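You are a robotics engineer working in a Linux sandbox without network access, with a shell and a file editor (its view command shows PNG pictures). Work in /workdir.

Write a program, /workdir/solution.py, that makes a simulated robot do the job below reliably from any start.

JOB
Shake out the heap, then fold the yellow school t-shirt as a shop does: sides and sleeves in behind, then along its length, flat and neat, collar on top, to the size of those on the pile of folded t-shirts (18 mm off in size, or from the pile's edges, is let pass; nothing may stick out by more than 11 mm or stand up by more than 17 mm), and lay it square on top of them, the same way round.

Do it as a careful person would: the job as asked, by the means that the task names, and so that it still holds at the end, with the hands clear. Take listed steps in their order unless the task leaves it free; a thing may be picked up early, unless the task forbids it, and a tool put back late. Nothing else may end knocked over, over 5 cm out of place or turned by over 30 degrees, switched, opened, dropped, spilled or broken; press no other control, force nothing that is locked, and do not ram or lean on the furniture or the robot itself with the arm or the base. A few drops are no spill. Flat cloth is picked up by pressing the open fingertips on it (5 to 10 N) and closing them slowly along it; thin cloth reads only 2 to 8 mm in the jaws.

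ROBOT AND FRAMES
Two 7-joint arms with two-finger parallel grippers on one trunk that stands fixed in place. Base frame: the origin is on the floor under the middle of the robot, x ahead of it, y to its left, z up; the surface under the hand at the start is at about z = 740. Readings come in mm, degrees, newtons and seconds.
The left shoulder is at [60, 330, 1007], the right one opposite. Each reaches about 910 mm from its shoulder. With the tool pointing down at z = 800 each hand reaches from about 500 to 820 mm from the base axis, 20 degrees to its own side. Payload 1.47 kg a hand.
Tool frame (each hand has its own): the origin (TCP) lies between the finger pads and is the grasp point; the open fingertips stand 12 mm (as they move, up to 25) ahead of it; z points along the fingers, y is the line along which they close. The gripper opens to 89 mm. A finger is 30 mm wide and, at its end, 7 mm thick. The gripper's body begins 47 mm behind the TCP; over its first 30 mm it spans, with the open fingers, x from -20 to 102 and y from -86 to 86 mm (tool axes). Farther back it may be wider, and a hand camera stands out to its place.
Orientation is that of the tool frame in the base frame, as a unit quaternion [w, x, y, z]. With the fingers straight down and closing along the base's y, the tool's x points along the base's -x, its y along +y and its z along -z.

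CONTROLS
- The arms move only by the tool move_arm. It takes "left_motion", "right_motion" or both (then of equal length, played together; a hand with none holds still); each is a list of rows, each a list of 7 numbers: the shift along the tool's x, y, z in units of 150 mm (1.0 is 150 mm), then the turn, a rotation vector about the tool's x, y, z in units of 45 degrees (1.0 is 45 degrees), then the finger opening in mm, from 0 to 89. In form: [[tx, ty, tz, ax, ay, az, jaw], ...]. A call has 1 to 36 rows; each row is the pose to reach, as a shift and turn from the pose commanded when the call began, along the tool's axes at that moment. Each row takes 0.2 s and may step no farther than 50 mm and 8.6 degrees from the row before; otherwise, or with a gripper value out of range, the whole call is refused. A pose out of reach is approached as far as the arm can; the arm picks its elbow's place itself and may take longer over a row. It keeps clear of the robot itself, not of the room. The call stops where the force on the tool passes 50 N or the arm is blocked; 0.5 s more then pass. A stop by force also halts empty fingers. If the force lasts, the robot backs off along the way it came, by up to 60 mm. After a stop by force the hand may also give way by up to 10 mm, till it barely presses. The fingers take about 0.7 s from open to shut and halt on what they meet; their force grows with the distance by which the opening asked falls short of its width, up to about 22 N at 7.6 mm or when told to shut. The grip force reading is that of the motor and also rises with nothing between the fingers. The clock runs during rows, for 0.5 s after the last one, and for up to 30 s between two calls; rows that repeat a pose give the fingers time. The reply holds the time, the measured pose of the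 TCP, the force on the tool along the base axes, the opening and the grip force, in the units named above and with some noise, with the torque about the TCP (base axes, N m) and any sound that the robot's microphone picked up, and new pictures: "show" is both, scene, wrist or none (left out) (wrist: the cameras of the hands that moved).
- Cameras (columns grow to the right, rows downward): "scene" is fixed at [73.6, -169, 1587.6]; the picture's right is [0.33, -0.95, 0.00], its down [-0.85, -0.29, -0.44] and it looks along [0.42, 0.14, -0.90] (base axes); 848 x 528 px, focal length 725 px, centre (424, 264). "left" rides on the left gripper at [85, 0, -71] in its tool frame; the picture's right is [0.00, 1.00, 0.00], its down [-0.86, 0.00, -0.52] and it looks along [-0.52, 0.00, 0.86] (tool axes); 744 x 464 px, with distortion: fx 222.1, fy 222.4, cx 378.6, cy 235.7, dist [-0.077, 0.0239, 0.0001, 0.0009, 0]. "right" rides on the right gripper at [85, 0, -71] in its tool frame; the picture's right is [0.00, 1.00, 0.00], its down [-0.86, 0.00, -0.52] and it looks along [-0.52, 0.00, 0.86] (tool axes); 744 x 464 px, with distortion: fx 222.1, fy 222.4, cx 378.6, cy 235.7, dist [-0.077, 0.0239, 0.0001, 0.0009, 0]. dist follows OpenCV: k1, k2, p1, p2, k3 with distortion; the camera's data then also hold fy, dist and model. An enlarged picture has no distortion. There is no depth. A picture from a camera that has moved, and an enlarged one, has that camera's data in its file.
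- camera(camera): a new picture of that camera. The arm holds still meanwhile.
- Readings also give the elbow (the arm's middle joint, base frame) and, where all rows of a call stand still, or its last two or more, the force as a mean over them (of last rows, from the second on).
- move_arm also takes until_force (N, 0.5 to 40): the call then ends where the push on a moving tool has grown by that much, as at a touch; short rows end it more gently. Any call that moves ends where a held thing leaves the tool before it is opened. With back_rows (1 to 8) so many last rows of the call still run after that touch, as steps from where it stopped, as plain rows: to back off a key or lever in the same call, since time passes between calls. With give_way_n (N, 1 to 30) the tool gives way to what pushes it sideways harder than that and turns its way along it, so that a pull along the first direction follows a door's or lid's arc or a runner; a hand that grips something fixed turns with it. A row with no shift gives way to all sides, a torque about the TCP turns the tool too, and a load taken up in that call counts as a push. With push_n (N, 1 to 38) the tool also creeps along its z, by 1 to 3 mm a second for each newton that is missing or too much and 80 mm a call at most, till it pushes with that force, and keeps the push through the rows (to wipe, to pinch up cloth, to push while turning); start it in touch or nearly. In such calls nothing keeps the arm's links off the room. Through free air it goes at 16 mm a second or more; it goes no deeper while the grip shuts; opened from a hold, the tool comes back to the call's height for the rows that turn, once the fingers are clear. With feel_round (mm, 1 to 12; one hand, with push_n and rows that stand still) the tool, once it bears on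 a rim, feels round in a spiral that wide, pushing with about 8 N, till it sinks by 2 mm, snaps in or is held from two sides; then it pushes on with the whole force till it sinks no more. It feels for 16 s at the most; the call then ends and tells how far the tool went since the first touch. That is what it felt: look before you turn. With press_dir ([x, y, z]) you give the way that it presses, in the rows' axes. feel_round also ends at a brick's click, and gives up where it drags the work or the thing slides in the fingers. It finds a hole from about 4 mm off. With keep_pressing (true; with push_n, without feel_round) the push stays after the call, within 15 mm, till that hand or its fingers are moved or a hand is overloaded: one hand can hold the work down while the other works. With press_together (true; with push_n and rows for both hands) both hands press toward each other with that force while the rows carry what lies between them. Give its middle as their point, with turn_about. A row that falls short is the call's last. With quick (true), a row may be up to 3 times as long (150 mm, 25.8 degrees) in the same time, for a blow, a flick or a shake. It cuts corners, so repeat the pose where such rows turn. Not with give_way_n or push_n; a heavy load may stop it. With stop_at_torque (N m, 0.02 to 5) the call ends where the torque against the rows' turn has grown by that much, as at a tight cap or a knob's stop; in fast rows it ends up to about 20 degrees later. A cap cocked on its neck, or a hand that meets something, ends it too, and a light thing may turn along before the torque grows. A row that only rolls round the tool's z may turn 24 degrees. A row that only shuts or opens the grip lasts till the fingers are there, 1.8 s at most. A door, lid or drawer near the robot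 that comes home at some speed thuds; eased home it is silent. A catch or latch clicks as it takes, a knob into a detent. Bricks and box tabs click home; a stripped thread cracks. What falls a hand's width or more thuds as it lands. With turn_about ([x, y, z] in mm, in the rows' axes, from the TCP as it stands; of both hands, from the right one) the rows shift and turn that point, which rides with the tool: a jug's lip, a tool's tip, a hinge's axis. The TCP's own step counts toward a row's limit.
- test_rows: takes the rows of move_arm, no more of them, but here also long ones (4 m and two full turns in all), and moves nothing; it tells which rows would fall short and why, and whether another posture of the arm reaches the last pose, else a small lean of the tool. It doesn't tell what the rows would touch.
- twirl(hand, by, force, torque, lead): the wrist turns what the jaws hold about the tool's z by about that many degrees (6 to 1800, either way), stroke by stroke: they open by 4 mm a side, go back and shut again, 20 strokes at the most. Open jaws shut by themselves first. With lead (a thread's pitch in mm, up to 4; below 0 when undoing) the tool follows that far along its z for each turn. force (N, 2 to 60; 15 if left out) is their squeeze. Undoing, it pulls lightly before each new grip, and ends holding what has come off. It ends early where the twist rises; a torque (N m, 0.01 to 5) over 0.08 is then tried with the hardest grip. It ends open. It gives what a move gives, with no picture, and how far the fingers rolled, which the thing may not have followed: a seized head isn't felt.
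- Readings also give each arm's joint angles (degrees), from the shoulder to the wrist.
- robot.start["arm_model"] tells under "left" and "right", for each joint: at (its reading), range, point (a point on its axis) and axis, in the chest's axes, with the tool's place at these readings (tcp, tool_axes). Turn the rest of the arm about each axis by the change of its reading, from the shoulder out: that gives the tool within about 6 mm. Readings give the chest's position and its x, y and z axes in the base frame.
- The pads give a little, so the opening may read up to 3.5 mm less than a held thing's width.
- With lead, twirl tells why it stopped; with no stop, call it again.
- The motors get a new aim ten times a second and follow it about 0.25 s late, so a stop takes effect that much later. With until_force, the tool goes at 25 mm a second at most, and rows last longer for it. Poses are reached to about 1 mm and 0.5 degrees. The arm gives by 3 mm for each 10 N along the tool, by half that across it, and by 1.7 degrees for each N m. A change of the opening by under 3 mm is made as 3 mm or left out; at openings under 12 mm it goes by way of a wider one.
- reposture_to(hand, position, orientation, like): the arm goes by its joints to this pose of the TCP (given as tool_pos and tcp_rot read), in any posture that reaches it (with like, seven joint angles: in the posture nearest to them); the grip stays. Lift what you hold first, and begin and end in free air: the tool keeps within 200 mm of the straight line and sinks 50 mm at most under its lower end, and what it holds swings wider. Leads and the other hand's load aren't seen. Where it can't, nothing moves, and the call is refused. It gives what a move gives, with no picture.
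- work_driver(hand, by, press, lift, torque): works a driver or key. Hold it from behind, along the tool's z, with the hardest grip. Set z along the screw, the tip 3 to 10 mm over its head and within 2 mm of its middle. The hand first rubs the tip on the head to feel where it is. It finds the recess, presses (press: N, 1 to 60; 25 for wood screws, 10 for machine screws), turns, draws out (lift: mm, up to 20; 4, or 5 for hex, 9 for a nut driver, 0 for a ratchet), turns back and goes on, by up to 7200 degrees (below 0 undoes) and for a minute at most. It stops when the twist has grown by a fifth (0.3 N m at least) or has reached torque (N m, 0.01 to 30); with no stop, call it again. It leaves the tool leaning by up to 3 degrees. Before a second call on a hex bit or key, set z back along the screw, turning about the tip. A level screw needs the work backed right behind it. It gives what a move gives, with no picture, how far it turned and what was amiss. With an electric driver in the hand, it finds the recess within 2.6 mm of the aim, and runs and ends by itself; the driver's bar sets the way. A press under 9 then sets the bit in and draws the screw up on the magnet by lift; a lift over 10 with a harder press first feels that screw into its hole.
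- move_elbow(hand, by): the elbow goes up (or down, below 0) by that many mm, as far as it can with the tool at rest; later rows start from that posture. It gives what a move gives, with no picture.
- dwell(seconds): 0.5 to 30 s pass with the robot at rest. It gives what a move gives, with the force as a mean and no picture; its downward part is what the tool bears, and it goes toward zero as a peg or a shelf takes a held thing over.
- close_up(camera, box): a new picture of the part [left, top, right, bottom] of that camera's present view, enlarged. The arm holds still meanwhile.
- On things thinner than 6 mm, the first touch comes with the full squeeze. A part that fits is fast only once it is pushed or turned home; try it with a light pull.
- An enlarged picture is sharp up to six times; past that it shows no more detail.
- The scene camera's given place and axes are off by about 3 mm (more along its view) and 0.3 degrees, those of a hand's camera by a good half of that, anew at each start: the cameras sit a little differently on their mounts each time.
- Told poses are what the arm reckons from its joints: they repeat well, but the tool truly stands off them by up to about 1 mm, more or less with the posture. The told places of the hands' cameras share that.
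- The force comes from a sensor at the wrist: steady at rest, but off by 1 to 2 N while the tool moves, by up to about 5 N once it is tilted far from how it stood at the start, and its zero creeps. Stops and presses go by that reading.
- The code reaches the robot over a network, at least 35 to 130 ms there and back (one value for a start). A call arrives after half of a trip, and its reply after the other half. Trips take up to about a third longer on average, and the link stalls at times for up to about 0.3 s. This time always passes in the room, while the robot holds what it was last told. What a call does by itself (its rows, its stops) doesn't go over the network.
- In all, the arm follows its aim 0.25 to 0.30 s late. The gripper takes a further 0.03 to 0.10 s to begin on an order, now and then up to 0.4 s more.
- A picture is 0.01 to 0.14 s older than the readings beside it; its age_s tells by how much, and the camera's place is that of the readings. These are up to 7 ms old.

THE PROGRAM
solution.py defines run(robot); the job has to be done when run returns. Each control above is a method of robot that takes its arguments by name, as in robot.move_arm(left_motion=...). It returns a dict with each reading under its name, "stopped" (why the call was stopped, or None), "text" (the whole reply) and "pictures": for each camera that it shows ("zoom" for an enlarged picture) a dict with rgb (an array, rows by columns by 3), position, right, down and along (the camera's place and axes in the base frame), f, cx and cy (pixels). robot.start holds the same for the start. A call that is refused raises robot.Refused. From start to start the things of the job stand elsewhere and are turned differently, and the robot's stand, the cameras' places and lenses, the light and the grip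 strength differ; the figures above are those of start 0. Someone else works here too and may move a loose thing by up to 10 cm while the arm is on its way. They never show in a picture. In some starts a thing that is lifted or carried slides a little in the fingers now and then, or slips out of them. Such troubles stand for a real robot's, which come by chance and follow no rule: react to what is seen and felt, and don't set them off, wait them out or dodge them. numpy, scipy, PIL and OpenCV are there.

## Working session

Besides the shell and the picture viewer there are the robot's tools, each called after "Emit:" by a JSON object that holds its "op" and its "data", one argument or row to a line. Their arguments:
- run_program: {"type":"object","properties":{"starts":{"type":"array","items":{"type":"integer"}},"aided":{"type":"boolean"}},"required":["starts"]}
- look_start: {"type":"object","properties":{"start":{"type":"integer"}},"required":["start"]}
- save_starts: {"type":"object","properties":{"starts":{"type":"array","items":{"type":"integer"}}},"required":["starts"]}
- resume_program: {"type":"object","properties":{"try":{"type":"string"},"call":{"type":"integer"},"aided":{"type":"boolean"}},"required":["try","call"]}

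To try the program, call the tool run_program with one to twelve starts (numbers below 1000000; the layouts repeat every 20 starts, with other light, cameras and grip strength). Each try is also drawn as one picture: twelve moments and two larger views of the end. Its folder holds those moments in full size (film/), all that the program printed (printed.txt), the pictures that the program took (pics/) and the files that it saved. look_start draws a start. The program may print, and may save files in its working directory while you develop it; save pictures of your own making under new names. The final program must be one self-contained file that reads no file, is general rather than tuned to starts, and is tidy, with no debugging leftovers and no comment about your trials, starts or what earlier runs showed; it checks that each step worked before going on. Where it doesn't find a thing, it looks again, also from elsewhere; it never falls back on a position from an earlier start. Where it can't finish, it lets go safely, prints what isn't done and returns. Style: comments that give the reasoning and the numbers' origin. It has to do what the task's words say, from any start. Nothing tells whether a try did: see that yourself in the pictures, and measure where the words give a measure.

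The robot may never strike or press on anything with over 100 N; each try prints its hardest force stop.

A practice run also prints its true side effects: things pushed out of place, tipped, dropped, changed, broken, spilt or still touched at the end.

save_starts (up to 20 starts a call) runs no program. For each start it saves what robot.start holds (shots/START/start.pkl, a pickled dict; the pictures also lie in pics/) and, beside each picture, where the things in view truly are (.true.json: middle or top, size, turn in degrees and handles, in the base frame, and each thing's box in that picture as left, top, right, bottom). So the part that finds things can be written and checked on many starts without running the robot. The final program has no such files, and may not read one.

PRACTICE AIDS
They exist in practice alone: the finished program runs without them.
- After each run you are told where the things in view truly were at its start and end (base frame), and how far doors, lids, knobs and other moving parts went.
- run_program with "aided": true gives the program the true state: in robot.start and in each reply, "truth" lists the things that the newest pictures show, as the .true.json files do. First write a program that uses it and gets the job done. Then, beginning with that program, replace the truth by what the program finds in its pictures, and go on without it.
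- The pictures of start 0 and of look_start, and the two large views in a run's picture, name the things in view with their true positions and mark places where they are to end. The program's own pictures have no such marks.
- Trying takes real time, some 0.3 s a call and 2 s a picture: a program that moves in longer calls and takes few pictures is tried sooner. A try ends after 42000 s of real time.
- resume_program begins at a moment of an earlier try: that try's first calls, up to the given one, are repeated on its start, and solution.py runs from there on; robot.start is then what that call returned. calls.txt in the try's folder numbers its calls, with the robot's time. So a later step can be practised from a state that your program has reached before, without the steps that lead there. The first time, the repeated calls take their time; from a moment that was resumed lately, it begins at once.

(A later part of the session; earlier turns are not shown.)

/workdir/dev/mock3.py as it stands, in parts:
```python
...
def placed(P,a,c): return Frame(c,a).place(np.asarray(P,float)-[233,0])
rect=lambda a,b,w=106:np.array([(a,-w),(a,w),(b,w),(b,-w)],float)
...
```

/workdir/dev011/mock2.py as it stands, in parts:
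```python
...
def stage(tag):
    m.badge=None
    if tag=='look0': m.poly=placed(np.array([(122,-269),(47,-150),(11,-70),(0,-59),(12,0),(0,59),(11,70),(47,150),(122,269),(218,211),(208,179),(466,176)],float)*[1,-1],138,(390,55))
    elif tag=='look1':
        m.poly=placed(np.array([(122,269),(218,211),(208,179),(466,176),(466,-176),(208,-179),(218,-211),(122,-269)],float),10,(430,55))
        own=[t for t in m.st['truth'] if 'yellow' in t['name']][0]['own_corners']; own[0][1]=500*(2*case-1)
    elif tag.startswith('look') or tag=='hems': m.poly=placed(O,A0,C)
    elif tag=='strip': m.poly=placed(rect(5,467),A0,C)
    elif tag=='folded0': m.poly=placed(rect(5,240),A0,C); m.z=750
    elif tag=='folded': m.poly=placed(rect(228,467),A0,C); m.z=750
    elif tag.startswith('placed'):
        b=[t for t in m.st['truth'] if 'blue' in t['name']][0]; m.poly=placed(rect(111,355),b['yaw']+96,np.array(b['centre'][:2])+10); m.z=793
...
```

```bash
cd /workdir; cat dev/p3_moves.py
```

```text
# --------------------------------------------------------------------- moves

def stand_back(arms, before, poses):
    """Finish the given legs, which let go of the cloth, and go on to the poses."""
    try:
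        arms.go(*before, leg(poses, QUICK))
    except Setback:
        let_go(arms)
        arms.go(leg(poses, QUICK))
    if not arms.exact:
        arms.reposture()


def survey(arms, before=()):
    """Look at the shirt with both hands."""
    stand_back(arms, before, {hand: view_pose(hand) for hand in HANDS})
    for box in ([170, 0, 590, 265], [0, 0, 744, 464]):  # the work area; all in sight
        try:
            return Shirt([arms.zoom(hand, box) for hand in HANDS])
        except Setback:
            continue
    raise Setback("the shirt is not in sight")


def look_down(arms, xy, z, radius, before=()):
    """Look from above with the right hand."""
    stand_back(arms, before, {"right": pose("right", np.add(xy, [0, 10]), 1100, OUTWARD["right"], 89),
                              "left": view_pose("left", y=450)})
    return arms.zoom_on("right", xy, z, radius)


class Grip:
    """A pinch at an edge. One pad stays at spot, on the cloth; the other starts on
    the table beyond the edge and sweeps the cloth up against it, so that the rest
    lies still. The hand tilts so that the outer finger is the lower one: on an
    upright hand it would pass over the edge, as the inner one rests on the cloth.
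    Astride a loose tip, both pads close on spot."""

    def __init__(self, hand, spot, inward, jaw, tilt=6., astride=False):
        self.hand, self.spot, self.inward = hand, np.array(spot, float), unit(inward)
        self.jaw, self.tilt, self.astride = jaw, tilt, astride
        self.height = -2.  # aiming 2 mm under the table presses with 7 N
        self.lean = np.zeros(2)  # along the edge, kept while the cloth is held
        self.yaw = None

    def yaws(self):
        """The yaws that close the fingers along inward and that the wrist can take."""
        yaws = heading(self.inward) + 90 + 180 * np.arange(-4, 4)
        return [yaw for yaw in yaws if abs(winding(self.hand, self.spot, yaw)) < 165]

    def pose(self, jaw, up=0.):
        # Wide fingers grow longer as they close, faster than the arm follows.
        up += min(1.2, 24.6 - tip_length(jaw)) if jaw > 40 else 0
        middle = self.spot if self.astride else self.spot - self.inward * jaw / 2
        q = tips_at(self.hand, middle, self.height + up, self.yaw, jaw,
                    self.lean + self.tilt * self.inward)
        q[2] += (jaw / 2 + 4) * np.sin(np.radians(max(q[4:6] @ self.inward, 0)))
        return q


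def pinch_legs(grips, parked):
    """The legs down to the cloth, and those that close on it. The last squeeze
    comes just off the table: pressed down, it can jolt the wrist with 50 N and more."""
    def all_at(share, up=0.):
        return {g.hand: g.pose(share * g.jaw, up) for g in grips}

    return ([leg(all_at(1, 75) | parked, QUICK), leg(all_at(1, 10)), leg(all_at(1), rows=2), leg()],
            [leg(all_at(2 / 3)), leg(all_at(1 / 3, .5)), leg(all_at(0, 3)), leg(),
             leg(all_at(0, 5)), leg(all_at(0, 15))])


def pinch(arms, grips, before=(), parked=None, then=list):
    """Take the cloth and lift it a little. Where the grips have no yaw yet, they
    get those that keep the arms apart, also in the legs that then() gives."""
    parked = parked or {}

    def cost(yaws):
        for grip, yaw in zip(grips, yaws):
            grip.yaw = yaw
        down, close = pinch_legs(grips, parked)
        gap = arms.gap([*before, *down, *close, *then()])
        return sum(abs(g.yaw - .9 * OUTWARD[g.hand]) for g in grips) - 10 * min(gap, 40)

    if grips[0].yaw is None:
        cost(min(itertools.product(*[grip.yaws() for grip in grips]), key=cost))
    log('PINCH', TAG[0], [(g.hand, g.spot.round().tolist(), round(g.yaw), g.pose(g.jaw)[4:6].round().tolist()) for g in grips])  #D
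    for _ in range(3):
        down, close = pinch_legs(grips, parked)
        arms.go(*before, *down)
        log('PRESS', TAG[0], [arms.reply[g.hand + '_contact_force'][2] for g in grips])  #D
        arms.go(*close)
        log('HELD', TAG[0], [arms.reply[g.hand + '_opening'] for g in grips])  #D
        before, grips = (), [grip for grip in grips if not arms.holds(grip.hand)]
        if not grips:
            return
        log('EMPTY', [g.hand for g in grips])  #D
        for grip in grips:  # press harder and bite deeper
            grip.spot += -14 * left_of(grip.inward) if grip.astride else 6 * grip.inward
            grip.height -= 1
    raise Setback("the fingers closed on nothing")


def release_legs(arms, onward, height, stroke, rise):
    """Open on the spot, so that nothing is dragged, and then wider with the
    trailing finger in place. The edge that stood between the pads stays
    standing, so that finger then strokes it down, onward and a little higher."""
    def moved(distance, up):
        poses = {}
        for hand, direction in onward.items():
            q = arms.aim[hand]
            tips = q[:3] + orientation(q[3], q[4:6])[:, 2] * tip_length(q[6])
            poses[hand] = tips_at(hand, tips[:2] + direction * distance, height + up, q[3], 34, q[4:6])
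        return poses

    return [leg({hand: arms.aim[hand] + [0, 0, 0, 0, 0, 0, 20] for hand in onward}),
            leg(moved(17, rise / 2)), leg(moved(17 + stroke, rise), rows=2),
            leg(moved(20 + stroke, 70), QUICK)]


def let_go(arms):
    """After a setback: put down on the table what is still held aloft, and rise."""
    holding = [hand for hand in HANDS if arms.holds(hand)]
    if any(arms.aim[hand][2] > TABLE + 140 for hand in holding):
        places = {hand: (480, WORK_Y + 170 * SIDE[hand] * (len(holding) - 1)) for hand in holding}
        aside = {hand: view_pose(hand, y=WORK_Y + 400 * SIDE[hand])
                 for hand in HANDS if hand not in holding}
        try:
            arms.go(leg(aside | {hand: arms.at(hand) for hand in holding}, 90),
                    leg({h: arms.at(h, xy, max(arms.aim[h][2], 1000), OUTWARD[h])
                         for h, xy in places.items()}, 90),
                    leg({h: arms.at(h, xy, TABLE + 90, OUTWARD[h]) for h, xy in places.items()}))
        except Setback as why:
            print("While putting the shirt down:", why)
    for poses in (lambda hand: arms.aim[hand] * [1, 1, 1, 1, 1, 1, 0] + [0, 0, 0, 0, 0, 0, 50],
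                  lambda hand: arms.aim[hand] + [0, 0, max(950 - arms.aim[hand][2], 0), 0, 0, 0, 0]):
        try:
            arms.go(leg({hand: poses(hand) for hand in HANDS}, rows=2))
        except Setback as why:
            print("While letting go:", why)


def shake(poses, times):
    low = {hand: q - [0, 0, 120, 0, 0, 0, 0] for hand, q in poses.items()}
    return [leg(low, QUICK), leg(poses, QUICK), leg()] * times


def abreast(arms, x, z, half_span, yaws=OUTWARD, jaw=0):
    y = max(WORK_Y, half_span - 240)  # the pile lies beyond y = -270
    return {h: arms.at(h, (x, y + SIDE[h] * half_span), z, yaws[h], jaw) for h in HANDS}


# ---------------------------------------------------------- opening the shirt

def tip_grip(hand, tip, inward):
    return Grip(hand, tip + 18 * inward, left_of(inward), 56, tilt=0, astride=True)


def shake_out(arms, tip, inward):
    """Hung from one corner, the shirt has the opposite corner lowest. Dragged
    down onto the table it shows that corner as a tail. Held by both, it unfolds."""
    tag('tip')  #D
    pinch(arms, [tip_grip("left", tip, inward)], parked={"right": view_pose("right", y=-480)})
    high = {"left": arms.at("left", (440, -80), TABLE + 640, 250)}  # its diagonal is 600
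    held = np.array([420., 490.])
    arms.go(leg({"left": arms.at("left", z=1000)}, 100), leg(high, 120), *shake(high, 2), leg(),
            leg({"left": arms.at("left", (440, -170), TABLE + 510, 250)}, 90),
            leg({"left": arms.at("left", held, TABLE + 90, 270),
                 "right": view_pose("right", 430, -150)}, 80))
    arms.check_hold(["left"])
    tag('tail')  #D
    shirt = Shirt([arms.zoom("right", [150, 0, 610, 285])])
    # Beyond y = 320 the cloth rises to the left hand.
    grip = tip_grip("right", *shirt.tip(norm(shirt.cells - held) * (shirt.cells[:, 1] < 320)))
    pinch(arms, [grip])
    half = min(norm(grip.spot - held) / 2, 290)
    arms.go(leg(abreast(arms, 480, 1150, half), 100))
    arms.check_hold(HANDS)
    # 3 N makes it taut, and is far from what pulls it out of the fingers.
    arms.go(leg(abreast(arms, 480, 1150, min(half + 130, 330)), 6), until_force=3)
    arms.check_hold(HANDS)
    half = norm(arms.aim["left"][:2] - arms.aim["right"][:2]) / 2 - 5
    log('stretched to', 2 * half)  #D
    arms.go(*shake(abreast(arms, 480, 1150, half - 7), 2), leg(abreast(arms, 740, 1100, half), 90),
            leg(abreast(arms, 340, TABLE + 45, half), 70),
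            leg(abreast(arms, 340, TABLE + 45, half, jaw=60)))
    return [leg({hand: arms.at(hand, z=880) for hand in HANDS}, QUICK)]


def hang_and_lay(arms, grips, length, away, stroke):
    """Lift the shirt by two places of one end, shake it and lay it out along x,
    its other end first. length is what hangs below the fingers."""
    half = norm(grips[0].spot - grips[1].spot) / 2 + 4
    middle = (grips[0].spot + grips[1].spot) / 2
    # The shirt is to lie from x = 245, which keeps the hands off the trunk, to 735.
    begin, onward = (205, 1) if away else (785, -1)
    low, drop = TABLE + tip_length(0) + 7, length + 20

    def legs():
        # The pinches are turned so that the line between them lies along y.
        turn = wrap(90 - heading(grips[0].spot - grips[1].spot))
        yaws = {grip.hand: grip.yaw + turn for grip in grips}

        def at(x, z):
            return abreast(arms, x, z, half, yaws)

        hanging = at(470, TABLE + length + 70)
        lifted = {g.hand: pose(g.hand, g.spot + .3 * ([470, WORK_Y] - middle), 930, g.yaw, 0)
                  for g in grips}
        # The hands come down in a slight bow. Straight down the slope would crumple
        # the tail; a fuller bow would make it slide on and leave a pleat.
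        down = [leg(at(begin + onward * (length + 20) * (done + .6 * done * (1 - done)),
                       low + drop * (1 - done)), QUICK) for done in np.linspace(.1, 1, 10)]
        return [leg(lifted, 80), leg(hanging, 100), *shake(hanging, 2), leg(at(begin, low + drop), 90),
                leg(), *down, leg(at(begin + onward * (length + 50), low), 15)]  # 30 mm pull it taut

    pinch(arms, grips, then=legs)
    arms.go(*legs())
    arms.check_hold(HANDS)
    return release_legs(arms, {hand: np.array([onward, 0.]) for hand in HANDS}, 7, stroke, 1)


def left_first(spots):
    return zip(HANDS, sorted(spots, key=lambda spot: -spot[1]))


def in_reach(grips):
    """Whether both hands can take their grips, side by side and off the trunk."""
    return (abs(unit(grips[0].spot - grips[1].spot)[1]) > .35
            and all(norm(g.spot - SHOULDER[g.hand][:2]) < 760 and g.spot[0] > 250 for g in grips))


def shoulder_grips(shirt, fit):
    spots = [shirt.rim_near(fit.place((64, 190 * k)), fit.turned((-.89, .45 * k))) + 26 * fit.axis
             for k in (1, -1)]
    return [Grip(hand, spot, fit.axis, 44) for hand, spot in left_first(spots)]


def hem_grips(shirt, hem):
    """Near the side seams, where a pinch takes front and back alike. After a
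    deeper bite the hem would stay turned back when the shirt is turned over."""
    spots = [shirt.rim_near(hem.place((0, k * (hem.width / 2 - 23))), hem.axis) - VAR['bite'] * hem.axis
             for k in (1, -1)]
    return [Grip(hand, spot, -hem.axis, 36) for hand, spot in left_first(spots)]


def outward_of(fit, hand):
    """The direction from the shirt's middle line to that hand's side."""
    return left_of(fit.axis) * np.sign(fit.axis[0]) * SIDE[hand]


def edge_at(shirt, fit, hand, down):
    """How far the cloth reaches out on that hand's side, so far below the collar."""
    cells = shirt.cells[abs(fit.local(shirt.cells)[:, 0] - down) < 12]
    if not len(cells):
        raise Setback("the shirt is not where it was")
    return ((cells - fit.origin) @ outward_of(fit, hand)).max()


def lies_spread(shirt, fits, slack):
    """Whether body, shoulders and both sleeves lie as those of the flat shirt."""
    fit = fits["body"]
    aside = fit.local(shirt.cells)[:, 1]
    log('FLAT length', length_of(shirt, fit), 'span', aside.min(), aside.max(), 'outside', fit.outside, 'mid', fit.place((LENGTH / 2, 0)))  #D
    return (1 - fit.shown < .15 * slack and 1 - fits["top"].shown < .25 * slack
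            and HALF[:, 1].max() - min(aside.max(), -aside.min()) < 25 * slack
            and fit.outside < 5000 * slack)


def length_of(shirt, fit):
    cells = fit.local(shirt.cells)
    return np.percentile(cells[abs(cells[:, 1]) < 120, 0], 99.8)


def open_up(arms, pile):
    """Take the best hold that the cloth offers, till it lies ready to be folded.
    Hung from its hem and laid down on its other face, the shirt falls smooth and
    its sleeves fall outward. Hung from its shoulders it shows the whole hem."""
    legs, history = [], []
    while arms.clock < OPENING_TIME:
        tag('look')  #D
        shirt = survey(arms, legs)
        fits, hem = fit_parts(shirt), find_hem(shirt)
        log('FIT', {k: (round(float(f.shown), 2), round(wrap(f.angle))) for k, f in fits.items()}, hem and (round(hem.width), round(hem.bow), round(hem.angle)), history)  #D
        # A shirt that has been laid out often is as flat as it will get.
        fit, slack = fits["body"], max(1, (history.count("hem") - 1) / 2)
        on_face = "hem" in history and lies_spread(shirt, fits, slack) and not shirt.face_up(fit)
        if (on_face and abs(length_of(shirt, fit) - LENGTH) < 14 * slack and abs(fit.axis[0]) > .97
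                and (history[-1] == "top" or not VAR['top'])  #D
                and norm(fit.place((LENGTH / 2, 0)) - [490, WORK_Y]) < 45):
            return shirt, fit
        top = fits["top"] if fits["top"].shown > .75 else None
        by_top = top and history[-2:] != ["top"] * 2 and in_reach(shoulder_grips(shirt, top))
        by_hem = hem and history[-3:] != ["hem"] * 3 and in_reach(hem_grips(shirt, hem))
        try:
            if by_hem and not (by_top and (on_face or hem.width < 295)):
                history.append("hem")
                tag('hem')  #D
                legs = hang_and_lay(arms, hem_grips(shirt, hem), LENGTH - 22, hem.axis[0] < 0, 22)
            elif by_top:
                history.append("top")
                tag('shoulders')  #D
                legs = hang_and_lay(arms, shoulder_grips(shirt, top), LENGTH - 90, top.axis[0] < 0, 22)
            else:
                history.append("shake")
                legs = shake_out(arms, *loose_tip(shirt, pile, history.count("shake")))
        except Setback as why:
            print("Opening the shirt:", why)
            log('SETBACK', why)  #D
            let_go(arms)
            legs = []
    raise Setback("the shirt would not lie flat")


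def loose_tip(shirt, pile, attempt):
    """What sticks out of a heap is mostly a sleeve. A tangle that has been held
    by two corners loosens from a third, so later attempts go round its far side."""
    offsets = shirt.cells - shirt.centre
    scores = norm(offsets) if attempt == 1 else offsets @ way((-45, 45, 0)[(attempt - 2) % 3])
    free = ~pile.covers(shirt.cells, 45) & (shirt.cells[:, 0] > 265)
    return shirt.tip(np.where(free, scores, -1e6))


# ------------------------------------------------------------------- folding

def mirrored(grip, crease):
    return grip.spot + 2 * ((crease - grip.spot) @ grip.inward) * grip.inward


def arcs(grips, goals, heights, rows):
    """A little flatter than half circles, which would drag the rest."""
    legs = []
    for angle in np.linspace(0, np.pi, rows + 1)[1:]:
        done, poses = (1 - np.cos(angle)) / 2, {}
        for grip, goal, height in zip(grips, goals, heights):
            span = goal - grip.spot
            up = 12 + (height - 12) * done + .42 * (span @ grip.inward) * np.sin(angle)
            poses[grip.hand] = tips_at(grip.hand, grip.spot + done * span, up, grip.yaw, 0, grip.lean)
        legs.append(leg(poses, QUICK))
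    return legs


def fold_over(arms, grips, goals, height, stroke, rise, rows, before=()):
    """Carry each grip over in an arc and lay it down at its goal."""
    hands = [grip.hand for grip in grips]
    parked = {hand: view_pose(hand, y=WORK_Y + 370 * SIDE[hand]) for hand in HANDS if hand not in hands}
    heights = [height] * len(grips)
    pinch(arms, grips, before, parked, lambda: arcs(grips, goals, heights, rows))
    arms.go(*arcs(grips, goals, heights, rows))
    for h in hands: arms.zoom(h, (250, 130, 510, 330))  #D
    arms.check_hold(hands)
    return release_legs(arms, {grip.hand: grip.inward for grip in grips}, height, stroke, rise)


def side_grip(shirt, fit, hand, side, part):
    """At the hem's corner, or in the middle of the sleeve's end, on one side."""
    out = outward_of(fit, side)
    if part == "hem":
        down, bite = length_of(shirt, fit) - 34, 25
    else:
        cells = shirt.cells[fit.local(shirt.cells)[:, 0] < 250]
        # The sleeve's tip is a corner that points out and a little toward the collar.
        tip = cells[np.argmax(cells @ (out - .2 * fit.axis))]
        down, bite = fit.local(tip)[0] + 45, 29
    return Grip(hand, fit.place((down, 0)) + (edge_at(shirt, fit, side, down) - bite) * out, -out, bite + 16)


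#D<
def pair_for(arms, shirt, fit, side, crease):
    other = HANDS[1 - HANDS.index(side)]
    parts = ("sleeve", "hem") if fit.axis[0] > 0 else ("hem", "sleeve")
    near, far = grips = [side_grip(shirt, fit, hand, side, part) for hand, part in zip((side, other), parts)]
    ahead = fit.axis * np.sign(fit.axis[0])
    for g in grips: g.yaw = min(g.yaws(), key=lambda y: abs(y - 180 * SIDE[g.hand]))
    for lean in range(0, 50, 2):
        far.lean = lean * ahead
        if far.pose(far.jaw)[4:6] @ far.inward > far.tilt - .1 and far.pose(far.jaw, 75)[4:6] @ far.inward > 0: break
    goals = [mirrored(g, fit.origin - crease * g.inward) for g in grips]
    old = dict(arms.aim)
    for lean in range(0, 31, 5):
        near.lean = lean * ahead
        arms.aim = {g.hand: g.pose(g.jaw, 75) for g in grips}
        gap = arms.gap(arcs(grips, goals, [14, 14], 7))
        arms.aim = {g.hand: tips_at(g.hand, xy, 14, g.yaw, 0, g.lean) for g, xy in zip(grips, goals)}
        gap = min(gap, arms.gap(release_legs(arms, {g.hand: g.inward for g in grips}, 14, 22, 3)))
        if gap > 20: break
    arms.aim = old
    log('PAIR', side, near.lean, far.lean, 'gap', gap)
    return grips, goals
#D>


def fold_sides(arms, shirt, fit, width):
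    """The hem's corners go first: they set the crease that the sleeves follow.
    That draws the sleeves 40 mm toward the hem, so each goes to the mirror image
    of where it lay before; else the side would be slack and bulge."""
    crease = width / 2
    goals = {(hand, part): mirrored(side_grip(shirt, fit, hand, hand, part),
                                    fit.origin + crease * outward_of(fit, hand))
             for hand in HANDS for part in ("hem", "sleeve")}
#D<
    if VAR['two']:
        legs = []
        for side in HANDS:
            tag('pairfold')
            grips, ends = pair_for(arms, shirt, fit, side, crease)
            legs = fold_over(arms, grips, ends, 14, 22, 3, 7, legs)
            arms.go(*legs); legs = [leg({h: view_pose(h) for h in HANDS}, QUICK)]
        tag('pairs'); shirt = survey(arms, []); goals = {}
#D>
    for part, down, height, rows in (("hem", 430, 11, 5), ("sleeve", 160, 15, 7)):
        for attempt in range(4):
            hands = [hand for hand in HANDS if edge_at(shirt, fit, hand, down) > crease + 28]
            if not hands:
                break
            if attempt == 3:
                raise Setback("a side would not stay folded")
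            legs = []
            for hand in hands:
                tag(part + 'fold')  #D
                grip = side_grip(shirt, fit, hand, hand, part)
                goal = goals.pop((hand, part), mirrored(grip, fit.origin - crease * grip.inward))
                log('GOAL', fit.local(grip.spot), fit.local(goal))  #D
                try:
                    legs = fold_over(arms, [grip], [goal], height, 22, 3, rows, legs)
                except Setback as why:
                    print("Folding a side:", why)
                    log('SETBACK', why)  #D
                    let_go(arms)
                    legs = []
            tag(part + 's')  #D
            shirt = survey(arms, legs)
    strip = Box(shirt, fit.angle)
    log('WIDTHS', [(round(edge_at(shirt, fit, 'left', d)), round(edge_at(shirt, fit, 'right', d))) for d in range(50, 451, 50)])  #D
    if abs(strip.size[1] - width) > 30 or abs(strip.size[0] - LENGTH) > 50:
        raise Setback("the sides are not folded to size")
    return shirt, strip


def fold_length(arms, shirt, strip):
    """Bring the collar end over, which turns the front up and the flaps inside."""
    cells = strip.local(shirt.cells)
    hem = strip.size[0] / 2
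    collar = np.percentile(cells[abs(cells[:, 1]) < 75, 0], .15)
    # The collar's tips stop just short of the hem, which makes a straight edge.
    crease = strip.place(((collar + hem - 6) / 2, 0))
    shoulders = cells[abs(cells[:, 0] - collar - 55) < 15, 1]
    spots = [strip.place((cells[abs(cells[:, 1] - aside) < 4, 0].min() + VAR['shoulder'], aside))
             for aside in (shoulders.min() + 19, shoulders.max() - 19)]
    grips = [Grip(hand, spot, strip.axis, 42, tilt=8) for hand, spot in left_first(spots)]
    tag('length')  #D
    legs = fold_over(arms, grips, [mirrored(grip, crease) for grip in grips], 21, 22, 7, 8)
    tag('folded')  #D
    return look_at_bundle(arms, Frame(strip.place((hem / 2, 0)), strip.angle), 0, legs)


def look_at_bundle(arms, guess, floor, before=()):
    """The bundle's rounded edges show at half its thickness of some 22 mm."""
    level = TABLE + floor + 11
    shirt = Shirt([look_down(arms, guess.origin, level, 260, before)], level)
    return shirt, Box(shirt, guess.angle)


# -------------------------------------------------------------------- towing

# Pulled by a corner, the bundle trails as if on a wheel this far behind the grip.
# The stiff fold is lifted more than the side, which moves that wheel 6 degrees
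# off the diagonal, toward the collar.
WHEELBASE, TRAIL = 120., -6.
BITE = 42.
NEAR_RIGHT = np.array([-1., -1.])  # the corner of the fold that leads to the pile


def tow_path(start, goal, pile):
    """Places and turns of a grip that tows from one frame (grip's place, direction
    from the bundle's middle to it) to another. The wheel runs on a cubic curve;
    the one is chosen that steers least and keeps the bundle's flanks from
    striking the pile before its raised corner is over it."""
    t, best = np.linspace(0, 1, 50)[:, None], None
    first, last = start.place((-WHEELBASE, 0)), goal.place((-WHEELBASE, 0))
    pulls = (60, 120, 200, 320, 460, 620, 800)
    for straight, out, into in itertools.product((60, 120, 180, 240, 300), pulls, pulls):
        knee, a, b = last - straight * goal.axis, out * start.axis, into * goal.axis
        curve = (first + (3 * t ** 2 - 2 * t ** 3) * (knee - first)
                 + (t ** 3 - 2 * t ** 2 + t) * a + (t ** 3 - t ** 2) * b)
        slope = 6 * (t - t ** 2) * (knee - first) + (3 * t ** 2 - 4 * t + 1) * a + (3 * t ** 2 - 2 * t) * b
        wheel = np.vstack([curve, np.linspace(knee, last, 11)[1:]])
        angles = np.degrees(np.unwrap(np.arctan2(slope[:, 1], slope[:, 0])))
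        angles = np.r_[angles, np.full(10, angles[-1])]
        places = wheel + WHEELBASE * way(angles).T
        run = np.r_[0, np.cumsum(norm(np.diff(places, axis=0)))]
        steer = np.degrees(np.arctan2(WHEELBASE * abs(np.radians(np.diff(angles))),
                                      norm(np.diff(wheel, axis=0)))).max()
        strike = overhang = 0.
        for flank in (135, -135):
            arrivals = []
            for back in (45, 90, 140, 200):
                edge = places + BITE * way(angles).T + back * way(angles - TRAIL + flank).T
                over = pile.covers(edge, 8)
                arrivals.append(run[np.argmax(over)] if over.any() else run[-1] + back)
                overhang = max(overhang, TABLE_LOW[0] + 15 - edge[:, 0].min(),
                               edge[:, 0].max() + 10 - TABLE_HIGH[0])
            strike += np.maximum(0, 15 - np.diff(arrivals[:3])).sum()
        stretch = max(0, norm(places - SHOULDER["right"][:2]).max() - 715)
        cost = (run[-1] / 10 - straight / 8 + max(0, steer - 35) ** 2 / 10 + stretch / 2
                + 2 * strike + overhang)
        if best is None or cost < best[0]:
            best = cost, run, places, angles
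            info = straight, out, into, 'steer', round(steer), 'stretch', round(stretch), 'strike', round(strike), 'over', round(overhang), 'run', round(run[-1])  #D
    _, run, places, angles = best
    log('TOW', *info)  #D
    steps = np.linspace(0, run[-1], int(run[-1] / 26) + 2)[1:]
    return (np.stack([np.interp(steps, run, c) for c in places.T], 1),
            np.interp(steps, run, angles) - angles[0])


def plan_tow(bundle, spot, pile):
    own = bundle.local(spot)
    log('own', own)  #D
    # The pinch draws the corner out, so the bundle follows some 15 mm late.
    return tow_path(Frame(spot, bundle.angle + heading(own) + TRAIL),
                    Frame(pile.place(own + [-12, -4]), pile.angle + heading(own) + TRAIL), pile)


def tow(arms, shirt, bundle, pile):
    out = unit(bundle.turned(NEAR_RIGHT))
    corner = shirt.rim[np.argmax(shirt.rim @ out - .3 * abs((shirt.rim - bundle.corner(NEAR_RIGHT)) @ left_of(out)))]
    grip = Grip("right", corner - (BITE - 5) * out, -out, 52, tilt=8)
    places, turns = plan_tow(bundle, grip.spot, pile)
    grip.yaw = min(grip.yaws(), key=lambda yaw: max(abs(winding("right", xy, yaw + turn))
                                                    for xy, turn in zip(places, turns)))
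    tag('tow')  #D
    arms.aim["right"] = grip.pose(grip.jaw, 170)
    arms.reposture(["right"])
    pinch(arms, [grip])
    # Low over the table, up to twice the pile's height before its edge, and down
    # again over the last 230 mm.
    away = norm(np.maximum(abs(pile.local(places)) - pile.size / 2 - 6, 0))
    to_go = 26. * np.arange(len(places))[::-1]
    heights = np.where(np.cumsum(away == 0) > 0,
                       np.interp(to_go, [0, 60, 230], [pile.HEIGHT + 12, pile.HEIGHT + 21, 80]),
                       np.interp(away, [50, 130], [80, 16]))
    arms.go(*[leg({"right": tips_at("right", xy, up, grip.yaw + turn, 0)}, QUICK)
              for xy, up, turn in zip(places, heights, turns)])
    peek(arms, 'right', 'arrived', (150, 60, 610, 400))  #D
    arms.check_hold(["right"])
    return release_legs(arms, {"right": unit(pile.turned(NEAR_RIGHT))}, pile.HEIGHT + 14, BITE - 6, 7)


CENTRE = np.array([3., 2.])
```

```bash
cd /workdir; cat dev/p4_job.py; cat dev/mock3.py; cat dev/build.py
```

```text
# ------------------------------------------------------------------- the job

OPENING_TIME = 175.  # s
#D<
K = int(os.environ.get('K', START % 12))
VAR = dict(two=K % 2, top=K // 2 % 2, bite=(18, 22, 22)[K // 4], shoulder=(22, 26, 30)[K % 3])
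#D>


def find_pile(arms, near=None, before=()):
    """Look over the table's right part, and once more from right above the pile."""
    places = [(450, -470), (680, -470), (450, -250), (450, -620)]
    for place in ([] if near is None else [near]) + places:
        try:
            for _ in range(3):
                legs, before = before, ()
                tag('pile')  #D
                pile = Pile(look_down(arms, place, Pile.LEVEL, 300, legs))
                if pile.whole and norm(pile.origin - place) < 130:
                    return pile
                place = pile.origin
        except Setback:
            continue
    raise Setback("the pile was not found")


def stack(arms, shirt, bundle, pile):
    legs = tow(arms, shirt, bundle, pile)
    for attempt in range(2):
        tag('placed')  #D
        shirt, bundle = look_at_bundle(arms, pile, pile.HEIGHT, legs)
        pile.follow(shirt.pictures[0])
        cells = pile.local(shirt.cells) - CENTRE
        log('RESULT off', pile.local(bundle.origin) - CENTRE, 'turn', wrap(bundle.angle - pile.angle), 'size', bundle.size, 'bulge', bundle.bulge, 'extent', cells.min(0), cells.max(0))  #D
        print('off', (pile.local(bundle.origin) - CENTRE).round(), 'turn', round(wrap(bundle.angle - pile.angle)), 'size', bundle.size.round(), 'bulge', round(bundle.bulge))  #D
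#D<
        tag('stereo'); arms.go(leg({'right': pose('right', pile.origin + [130, 35], 1100, -270, 89)}, QUICK)); arms.zoom_on('right', pile.origin, 790, 260)
        legs = []
        for p in ((60, 85), (-65, 85), (-65, -85), (60, -85)):
            at = lambda up: leg({'right': tips_at('right', bundle.place(p), pile.HEIGHT + up, pile.angle - 270, 60)}, QUICK if up > 50 else 20)
            legs += [at(65), at(8), leg(), at(65)]
#D>


def job(arms):
    arms.reposture()
    pile = find_pile(arms)
    shirt, fit = open_up(arms, pile)
    # The pile's main edges lie 4 mm inside its full outline on either side.
    shirt, strip = fold_sides(arms, shirt, fit, pile.size[1] + 4)
    shirt, bundle = fold_length(arms, shirt, strip)
    pile = find_pile(arms, pile.origin)
    stack(arms, shirt, bundle, pile)


def run(robot):
    arms = Arms(robot)
    log('VAR', VAR)  #D
    try:
        job(arms)
    except Setback as why:
        print("Not done:", why)
        let_go(arms)
#D<
    except Exception as e:
        print('failed', repr(e)[:200]); log(traceback.format_exc())
#D>
"""Dry run with canned shirt outlines drawn into the cameras."""
import sys,os; sys.path.insert(0,'/workdir/dev')
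from mock import *
import cv2, build
g={}; exec(build.src,g); Frame=g['Frame']; O=g['OUTLINE']
case=int(os.environ.get('CASE',0)); ST=int(os.environ.get('ST',0)); Y=g['WORK_Y']
def placed(P,a,c): return Frame(c,a).place(np.asarray(P,float)-[233,0])
rect=lambda a,b,w=106:np.array([(a,-w),(a,w),(b,w),(b,-w)],float)
disc=np.array([(165+37*np.cos(a),37*np.sin(a)) for a in np.linspace(0,6.2,20)])
import json,glob
T=sum((json.load(open(x))['things'] for x in glob.glob(f'/workdir/shots/{ST%20}/**/*.true.json',recursive=True)),[]); B=[t for t in T if 'blue' in t['name']][0]
PILE=Frame(B['centre'][:2],B['yaw']+90); A0=(2,183)[case]; C=np.array((505,Y))
class M(Mock):
    looks=0; n=0; tow=None
    def scene(s):
        t=g['TAG'][0]; badge=None; z=743; s.stitch=None
        if t=='look':
            k=s.looks//2; s.looks+=1
            if k==0: poly=placed(rect(130,330,100),40,(420,-70))
            elif k==1:
                poly=placed([(122,269),(47,150),(11,70),(0,59),(12,0),(0,-59),(11,-70),(47,-150),(122,-269),(218,-211),(208,-179),(466,-176)],138,(390,Y))
                if case==0: badge=placed(disc,138,(390,Y))
            elif k==2: poly=placed([(122,269),(218,211),(208,179),(466,176),(466,-176),(208,-179),(218,-211),(122,-269)],A0-7,((465,545)[case],Y)); s.stitch=placed([(451,176),(451,-176)],A0-7,((465,545)[case],Y))
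            else: poly=placed(O.clip(-210,999)*[1,-1]*[1,1] if 0 else np.c_[O[:,0],O[:,1].clip(-210,210)],A0,C)
        elif t=='tail': poly=np.array([(420,490),(480,200),(450,-100),(360,200)],float)
        elif t=='hems': poly=placed([(12,0),(0,59),(47,150),(85,210),(215,210),(215,176),(370,108),(467,106),(467,-106),(370,-108),(215,-176),(215,-210),(85,-210),(47,-150),(0,-59)],A0,C)
        elif t=='sleeves': poly=placed(rect(5,467),A0,C)
        elif t in('unstroked','folded','stereo','pile') and s.looks and not s.tow: poly=placed(rect(232,467),A0,C); z=751
        elif t=='arrived': s.tow=1; poly=placed(rect(116,351),0,PILE.origin); z=751
        elif s.tow: poly=placed(rect(116,351),PILE.angle+3,PILE.origin+[12,5]); z=792
        else: poly=placed(rect(130,330,100),40,(420,-70))
        return poly,badge,z
    def pic(s,cam,box):
        w,x,y,z=s.st[cam+'_tcp_rot']; R=Rot.from_quat([x,y,z,w]).as_matrix()
        p=dict(position=np.array(s.st[cam+'_tool_pos'])+R@[85,0,-71],right=R@[0,1,0],down=R@[-.856,0,-.517],along=R@[-.517,0,.856])
        k=744/(box[2]-box[0]); p.update(f=222*k,cx=(378-box[0])*k,cy=(236-box[1])*k); H=int((box[3]-box[1])*k)
        im=np.zeros((H,744,3),'u1'); im[:]=(110,140,160)
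        def pts(P,z): u,v=g['project'](p,np.c_[P,np.full(len(P),z)]); return np.c_[u,v].clip(-9999,9999).round().astype('i4')
        cv2.fillPoly(im,[pts(PILE.place(rect(-118,110,102)-[0,3]),772)],(50,90,180))
        a=np.arange(-44,45.); cv2.polylines(im,[pts(PILE.place(np.c_[115-70+28*(a/44)**2,a]),779)],False,(40,75,150),2)
        poly,badge,z=s.scene(); cv2.fillPoly(im,[pts(poly,z)],(230,200,40))
        if s.stitch is not None: cv2.polylines(im,[pts(s.stitch,z)],False,(170,140,30),2)
        if badge is not None: cv2.fillPoly(im,[pts(badge,z)],(50,70,180))
        p['rgb']=im; return p
    def close_up(s,camera,box): return dict(s.st,pictures={'zoom':s.pic(camera,box)},truth=None)
    def reposture_to(s,hand,position,orientation,like):
        s.st[hand+'_tool_pos']=position; s.st[hand+'_tcp_rot']=orientation; s.st['clock']+=1.5; return dict(s.st)
    def move_arm(s,**k):
        s.st['stopped']=None; return super().move_arm(**k)
m=M(ST%20); old=g['log']
def log(*a):
    if a[0]=='planned': m.mid=a[1:]
    if not os.environ.get('Q') or a[0] in os.environ['Q'].split(',') or 'Trace' in str(a[0]): old(*a)
g['log']=log; g['run'](m); print('clock',round(m.st['clock']))
import sys,re
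src=''.join(open(f'/workdir/dev/{n}.py').read() for n in ('p1_arms','p2_sight','p3_moves','p4_job'))
def strip(src):
    src=re.sub(r'(?ms)^ *#D<\n.*?^ *#D>\n','',src)
    return ''.join(l for l in src.splitlines(True) if not l.rstrip().endswith('#D'))
if __name__=='__main__':
    out=strip(src) if 'final' in sys.argv else src
    compile(out,'solution.py','exec'); open('/workdir/solution.py','w').write(out); print(len(out.splitlines()),'lines')
```

```bash
cd /workdir; cat dev/mock.py; cat dev/e12.py | head -60; cat dev/v.py
```

```text
"""Kinematic dry run: checks row limits, reach and python errors without the simulator."""
import pickle, sys, numpy as np, copy
from scipy.spatial.transform import Rotation as Rot
class Refused(Exception): pass
class Mock:
    Refused=Refused
    def __init__(s,n=0):
        s.start=pickle.load(open(f'/workdir/shots/{n}/start.pkl','rb')); s.st={k:copy.deepcopy(v) for k,v in s.start.items()}
        import json; s.st['truth']=s.start['truth']=json.load(open(f'/workdir/shots/{n}/pics/000_scene.true.json'))['things']
    def move_arm(s,left_motion=None,right_motion=None,quick=False,**kw):
        for h,M in (('left',left_motion),('right',right_motion)):
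            if M is None: continue
            assert 1<=len(M)<=36
            w,x,y,z=s.st[h+'_tcp_rot']; R0=Rot.from_quat([x,y,z,w]); p0=np.array(s.st[h+'_tool_pos']); pp,Rp=p0,R0
            for r in M:
                p=p0+R0.apply(np.array(r[:3])*150); R=R0*Rot.from_rotvec(np.array(r[3:6])*45,degrees=True); k=3 if quick else 1
                assert np.linalg.norm(p-pp)<=50*k and np.degrees((Rp.inv()*R).magnitude())<=8.6*k and 0<=r[6]<=89,(h,np.linalg.norm(p-pp),np.degrees((Rp.inv()*R).magnitude()))
                zz=R.apply([0,0,1]); v=p-247*zz-[60,330 if h=='left' else -330,1007]; a=v@zz; d=np.hypot(a,np.linalg.norm(v-a*zz)-76)
                if d>645: print('   !!! reach',h,p.round(),round(d))
                pp,Rp=p,R
            x,y,z,w=R.as_quat(); s.st[h+'_tcp_rot']=[w,x,y,z]; s.st[h+'_tool_pos']=p.tolist(); s.st[h+'_opening']=max(r[6],4); n=len(M)
        s.st['clock']=round(s.st['clock']+.2*n+.6,1); s.st['text']=''
        return dict(s.st)
    def camera(s,camera): return dict(s.st)
    def close_up(s,camera,box): return dict(s.st,pictures={"zoom":s.st["pictures"][camera]})
if __name__=='__main__':
    g={}; exec(open('/workdir/solution.py').read(),g); g['run'](Mock())

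def run(robot):
    arms = Arms(robot); arms.reposture()
    def plan(side, xs, bites):
        own, other = HANDS if side > 0 else HANDS[::-1]
        grips = [Grip(h, (x, WORK_Y + side * v), (0, -side), 45, height=20) for h, x, v in zip((own, other), xs, bites)]
        for g in grips: g.yaw = 180 * SIDE[g.hand]
        legs = pinch_legs(grips, {})[:3]
        for a in np.linspace(0, np.pi, 7)[1:]:
            legs.append(leg({g.hand: tips_at(g.hand, g.spot + g.inward * (v - 106) * (1 - np.cos(a)), 22 + .84 * (v - 106) * np.sin(a), g.yaw, 0) for g, v in zip(grips, bites)}, QUICK))
        return legs
    class T:
        Refused = robot.Refused
        def move_arm(s, quick=None, **k):
            r = robot.test_rows(**k); log(r['text'][:700]); return arms.reply
    for side in (1, -1):
        for xs, bites in (((590, 300), (220, 149)), ((590, 270), (175, 149)), ((715, 435), (149, 220)), ((735, 455), (149, 175))):
            legs = plan(side, xs, bites); log('CASE', side, xs, bites, 'gap', arms.gap(legs))
            rows = arms.rows(legs); keep_aim = dict(arms.aim); arms.robot = T()
            try: arms.play({h: rows[:, k] for k, h in enumerate(HANDS)}, None)
            except Exception as e: log(repr(e))
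            arms.aim = keep_aim; arms.robot = robot
    for xs, bites in (((590, 300), (220, 149)), ((590, 270), (175, 149)), ((715, 435), (149, 175))):
        try:
            arms.go(*plan(1, xs, bites)); log({h: (arms.reply[h + '_elbow'], arms.reply[h + '_joint angles']) for h in HANDS})
            robot.camera(camera='scene')
        except Setback as why: log('SETBACK', why)
        stand_back(arms, [leg({h: arms.at(h, z=900) for h in HANDS}, QUICK)], {h: view_pose(h) for h in HANDS})
"""v.py RUN starts tagregex cols [scale]: tagged pictures, rectified (pairs merged)"""
import sys; sys.path.insert(0,'/workdir/dev')
from sheet import *
def shots(n,s,rx):
    fs=[f for f in sorted(glob.glob(f'runs/{n:03d}_start{s}/z_*.png')) if re.fullmatch(rx,os.path.basename(f).split('_')[2])]; out=[]
    for f in fs:
        k=int(os.path.basename(f).split('_')[1])
        if out and len(out[-1])==1 and out[-1][0].endswith('left.png') and f.endswith('right.png') and int(os.path.basename(out[-1][0]).split('_')[1])==k-1 and out[-1][0].split('_')[-2]==f.split('_')[-2]: out[-1].append(f)
        else: out.append([f])
    return out
def draw(fs,sc,box=(200,800,-270,410),z=744):
    ims=[ortho(load(f),z,*box,s=sc) for f in fs]
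    if len(ims)==2:
        m=[i[i.min(2)>0].mean(0) for i in ims]; ims[1]=np.clip(ims[1]*(m[0]/m[1]),0,255).astype('u1'); c=int((box[3]-70)/sc); im=np.hstack([ims[0][:,:c],ims[1][:,c:]])
    else: im=ims[0]
    im=np.ascontiguousarray(im); t=os.path.basename(fs[0]).split('_'); cv2.putText(im,fs[0].split('start')[1].split('/')[0]+' '+t[1]+' '+t[2],(2,12),0,.42,(255,255,255)); return im
if __name__=='__main__':
    n=int(sys.argv[1]); starts=[r.split('start')[1] for r in runs(n)] if sys.argv[2]=='all' else sys.argv[2].split(','); cols=int(sys.argv[4]); sc=float(sys.argv[5]) if len(sys.argv)>5 else 3.; ims=[]
    for s in starts:
        row=[draw(fs,sc) for fs in shots(n,s,sys.argv[3])]
        if cols>0: row=row[:cols]; row+=[np.zeros((5,5,3),'u1')]*(cols-len(row))
        ims+=row
    tile(ims,abs(cols))
```

```bash
cd /workdir; python - <<'E'
s=open('dev/mock3.py').read()
s=s.replace("-[233,0])","-[244,0])").replace("C=np.array((505,Y))","C=np.array((490,Y))")
s=s.replace("placed(O.clip(-210,999)*[1,-1]*[1,1] if 0 else np.c_[O[:,0],O[:,1].clip(-210,210)],A0,C)","placed(O,A0,C)")
s=s.replace("(466,-176)],138","(487,-176)],138").replace("(466,176),(466,-176)","(487,176),(487,-176)").replace("[(451,176),(451,-176)]","[(472,176),(472,-176)]")
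s=s.replace("(85,210),(215,210),(215,176),(370,108),(467,106),(467,-106),(370,-108),(215,-176),(215,-210),(85,-210)","(150,255),(240,195),(240,170),(370,108),(488,106),(488,-106),(370,-108),(240,-170),(240,-195),(150,-255)")
s=s.replace("elif t=='sleeves': poly=placed(rect(5,467),A0,C)","elif t in('sleeves','pairs','pairfold','sleevefold','length'): poly=placed(rect(3,488),A0,C)")
s=s.replace("rect(232,467)","rect(250,488)").replace("rect(116,351)","rect(125,363)")
open('dev/mock3.py','w').write(s)
E
for K in 0 1 2 3; do for C in 0 1; do echo "== K $K CASE $C"; K=$K CASE=$C ST=3 Q=PAIR,PINCH,TOW,GOAL,SETBACK timeout 200 python dev/mock3.py 2>&1 | tail -22 | cut -c1-200; done; done 2>&1 | head -120
```

```text
== K 0 CASE 0
PINCH tip [('left', [532.0, -91.0], 172, [0.0, 0.0])]
PINCH tail [('right', [448.0, -80.0], -264, [0.0, 0.0])]
PINCH shoulders [('left', [626.0, 82.0], 228, [-4.0, 4.0]), ('right', [373.0, -199.0], -312, [-4.0, 4.0])]
PINCH hem [('left', [703.0, 174.0], 265, [-6.0, 1.0]), ('right', [675.0, -132.0], -275, [-6.0, 1.0])]
GOAL [453.0, 152.0] [453.0, 57.1]
PINCH hemfold [('left', [693.0, 199.0], 182, [0.0, -6.0])]
GOAL [453.0, -152.9] [453.0, -56.2]
PINCH hemfold [('right', [704.0, -105.0], -178, [-0.0, 6.0])]
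GOAL [191.9, 207.1] [156.4, -11.2]
PINCH sleevefold [('left', [431.0, 245.0], 182, [0.0, -6.0])]
GOAL [194.4, -203.4] [160.0, 9.1]
PINCH sleevefold [('right', [447.0, -165.0], -178, [-0.0, 6.0])]
PINCH length [('left', [266.0, 120.0], 272, [8.0, 0.0]), ('right', [272.0, -56.0], -268, [8.0, 0.0])]
TOW 60 620 620 steer 40 stretch 0 strike 0 over 0 run 630
PINCH tow [('right', [525.0, -38.0], -223, [5.0, 6.0])]
off [15.  7.] turn 3 size [239. 213.] bulge 1
off [15.  7.] turn 3 size [239. 213.] bulge 1
clock 118
== K 0 CASE 1
PINCH tip [('left', [532.0, -91.0], 172, [0.0, 0.0])]
PINCH tail [('right', [448.0, -80.0], -264, [0.0, 0.0])]
PINCH shoulders [('left', [626.0, 82.0], 228, [-4.0, 4.0]), ('right', [373.0, -199.0], -312, [-4.0, 4.0])]
PINCH hem [('left', [331.0, 208.0], 266, [6.0, -0.0]), ('right', [311.0, -96.0], -274, [6.0, -0.0])]
GOAL [455.0, -152.5] [455.0, -56.6]
PINCH hemfold [('left', [272.0, 181.0], 183, [0.0, -6.0])]
GOAL [455.0, 154.1] [455.0, 55.0]
PINCH hemfold [('right', [288.0, -125.0], -177, [-0.0, 6.0])]
GOAL [193.7, -204.2] [155.0, 11.1]
PINCH sleevefold [('left', [530.0, 247.0], 183, [0.0, -6.0])]
GOAL [194.6, 204.4] [157.2, -11.4]
PINCH sleevefold [('right', [550.0, -162.0], -177, [-0.0, 6.0])]
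PINCH length [('left', [704.0, 138.0], 273, [-5.0, -1.0]), ('right', [712.0, -37.0], -267, [3.0, 4.0])]
TOW 240 800 800 steer 35 stretch 2 strike 0 over 0 run 1020
PINCH tow [('right', [454.0, 119.0], -42, [-5.0, -6.0])]
off [15.  7.] turn 3 size [239. 213.] bulge 1
off [15.  7.] turn 3 size [239. 213.] bulge 1
clock 121
== K 1 CASE 0
PINCH tip [('left', [532.0, -91.0], 172, [0.0, 0.0])]
PINCH tail [('right', [448.0, -80.0], -264, [0.0, 0.0])]
PINCH shoulders [('left', [626.0, 82.0], 228, [-4.0, 4.0]), ('right', [373.0, -199.0], -312, [-4.0, 4.0])]
PINCH hem [('left', [703.0, 174.0], 265, [-6.0, 1.0]), ('right', [675.0, -132.0], -275, [-6.0, 1.0])]
PAIR left [30.0, 1.0] [48.0, 1.6] gap -55.1
PINCH pairfold [('left', [395.0, 257.0], 182, [30.0, -5.0]), ('right', [693.0, 199.0], -178, [52.0, -1.0])]
Not done: the arms would meet
clock 62
== K 1 CASE 1
PINCH tip [('left', [532.0, -91.0], 172, [0.0, 0.0])]
PINCH tail [('right', [448.0, -80.0], -264, [0.0, 0.0])]
PINCH shoulders [('left', [626.0, 82.0], 228, [-4.0, 4.0]), ('right', [373.0, -199.0], -312, [-4.0, 4.0])]
PINCH hem [('left', [331.0, 208.0], 266, [6.0, -0.0]), ('right', [311.0, -96.0], -274, [6.0, -0.0])]
PAIR left [30.0, 1.6] [45.9, 2.4] gap -7.9
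PINCH pairfold [('left', [272.0, 181.0], 183, [30.0, -4.0]), ('right', [567.0, 265.0], -177, [46.0, -4.0])]
Not done: the arms would meet
clock 57
== K 2 CASE 0
PINCH tip [('left', [532.0, -91.0], 172, [0.0, 0.0])]
PINCH tail [('right', [448.0, -80.0], -264, [0.0, 0.0])]
PINCH shoulders [('left', [626.0, 82.0], 228, [-4.0, 4.0]), ('right', [373.0, -199.0], -312, [-4.0, 4.0])]
PINCH hem [('left', [703.0, 174.0], 265, [-6.0, 1.0]), ('right', [675.0, -132.0], -275, [-6.0, 1.0])]
PINCH shoulders [('left', [329.0, 225.0], 272, [6.0, 0.0]), ('right', [342.0, -156.0], -268, [6.0, 0.0])]
GOAL [453.0, 152.0] [453.0, 57.1]
PINCH hemfold [('left', [693.0, 199.0], 182, [0.0, -6.0])]
GOAL [453.0, -152.9] [453.0, -56.2]
PINCH hemfold [('right', [704.0, -105.0], -178, [-0.0, 6.0])]
GOAL [191.9, 207.1] [156.4, -11.2]
PINCH sleevefold [('left', [431.0, 245.0], 182, [0.0, -6.0])]
GOAL [194.4, -203.4] [160.0, 9.1]
PINCH sleevefold [('right', [447.0, -165.0], -178, [-0.0, 6.0])]
PINCH length [('left', [274.0, 121.0], 272, [8.0, 0.0]), ('right', [280.0, -56.0], -268, [8.0, 0.0])]
TOW 60 620 620 steer 40 stretch 0 strike 0 over 0 run 630
PINCH tow [('right', [525.0, -38.0], -223, [5.0, 6.0])]
off [15.  7.] turn 3 size [239. 213.] bulge 1
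off [15.  7.] turn 3 size [239. 213.] bulge 1
clock 130
== K 2 CASE 1
PINCH tip [('left', [532.0, -91.0], 172, [0.0, 0.0])]
PINCH tail [('right', [448.0, -80.0], -264, [0.0, 0.0])]
PINCH shoulders [('left', [626.0, 82.0], 228, [-4.0, 4.0]), ('right', [373.0, -199.0], -312, [-4.0, 4.0])]
PINCH hem [('left', [331.0, 208.0], 266, [6.0, -0.0]), ('right', [311.0, -96.0], -274, [6.0, -0.0])]
PINCH shoulders [('left', [636.0, 238.0], 273, [-6.0, -0.0]), ('right', [655.0, -142.0], -267, [-6.0, -0.0])]
GOAL [455.0, -152.5] [455.0, -56.6]
PINCH hemfold [('left', [272.0, 181.0], 183, [0.0, -6.0])]
GOAL [455.0, 154.1] [455.0, 55.0]
PINCH hemfold [('right', [288.0, -125.0], -177, [-0.0, 6.0])]
GOAL [193.7, -204.2] [155.0, 11.1]
PINCH sleevefold [('left', [530.0, 247.0], 183, [0.0, -6.0])]
GOAL [194.6, 204.4] [157.2, -11.4]
PINCH sleevefold [('right', [550.0, -162.0], -177, [-0.0, 6.0])]
PINCH length [('left', [696.0, 138.0], 273, [-7.0, -1.0]), ('right', [704.0, -37.0], -267, [1.0, 4.0])]
TOW 240 800 800 steer 35 stretch 2 strike 0 over 0 run 1020
PINCH tow [('right', [454.0, 119.0], -42, [-5.0, -6.0])]
off [15.  7.] turn 3 size [239. 213.] bulge 1
off [15.  7.] turn 3 size [239. 213.] bulge 1
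clock 133
== K 3 CASE 0
PINCH tip [('left', [532.0, -91.0], 172, [0.0, 0.0])]
PINCH tail [('right', [448.0, -80.0], -264, [0.0, 0.0])]
PINCH shoulders [('left', [626.0, 82.0], 228, [-4.0, 4.0]), ('right', [373.0, -199.0], -312, [-4.0, 4.0])]
PINCH hem [('left', [703.0, 174.0], 265, [-6.0, 1.0]), ('right', [675.0, -132.0], -275, [-6.0, 1.0])]
PINCH shoulders [('left', [329.0, 225.0], 272, [6.0, 0.0]), ('right', [342.0, -156.0], -268, [6.0, 0.0])]
PAIR left [30.0, 1.0] [48.0, 1.6] gap -55.1
PINCH pairfold [('left', [395.0, 257.0], 182, [30.0, -5.0]), ('right', [693.0, 199.0], -178, [52.0, -1.0])]
Not done: the arms would meet
clock 74
== K 3 CASE 1
PINCH tip [('left', [532.0, -91.0], 172, [0.0, 0.0])]
PINCH tail [('right', [448.0, -80.0], -264, [0.0, 0.0])]
PINCH shoulders [('left', [626.0, 82.0], 228, [-4.0, 4.0]), ('right', [373.0, -199.0], -312, [-4.0, 4.0])]
PINCH hem [('left', [331.0, 208.0], 266, [6.0, -0.0]), ('right', [311.0, -96.0], -274, [6.0, -0.0])]
PINCH shoulders [('left', [636.0, 238.0], 273, [-6.0, -0.0]), ('right', [655.0, -142.0], -267, [-6.0, -0.0])]
PAIR left [30.0, 1.6] [45.9, 2.4] gap -7.9
PINCH pairfold [('left', [272.0, 181.0], 183, [30.0, -4.0]), ('right', [567.0, 265.0], -177, [46.0, -4.0])]
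Not done: the arms would meet
clock 69
```

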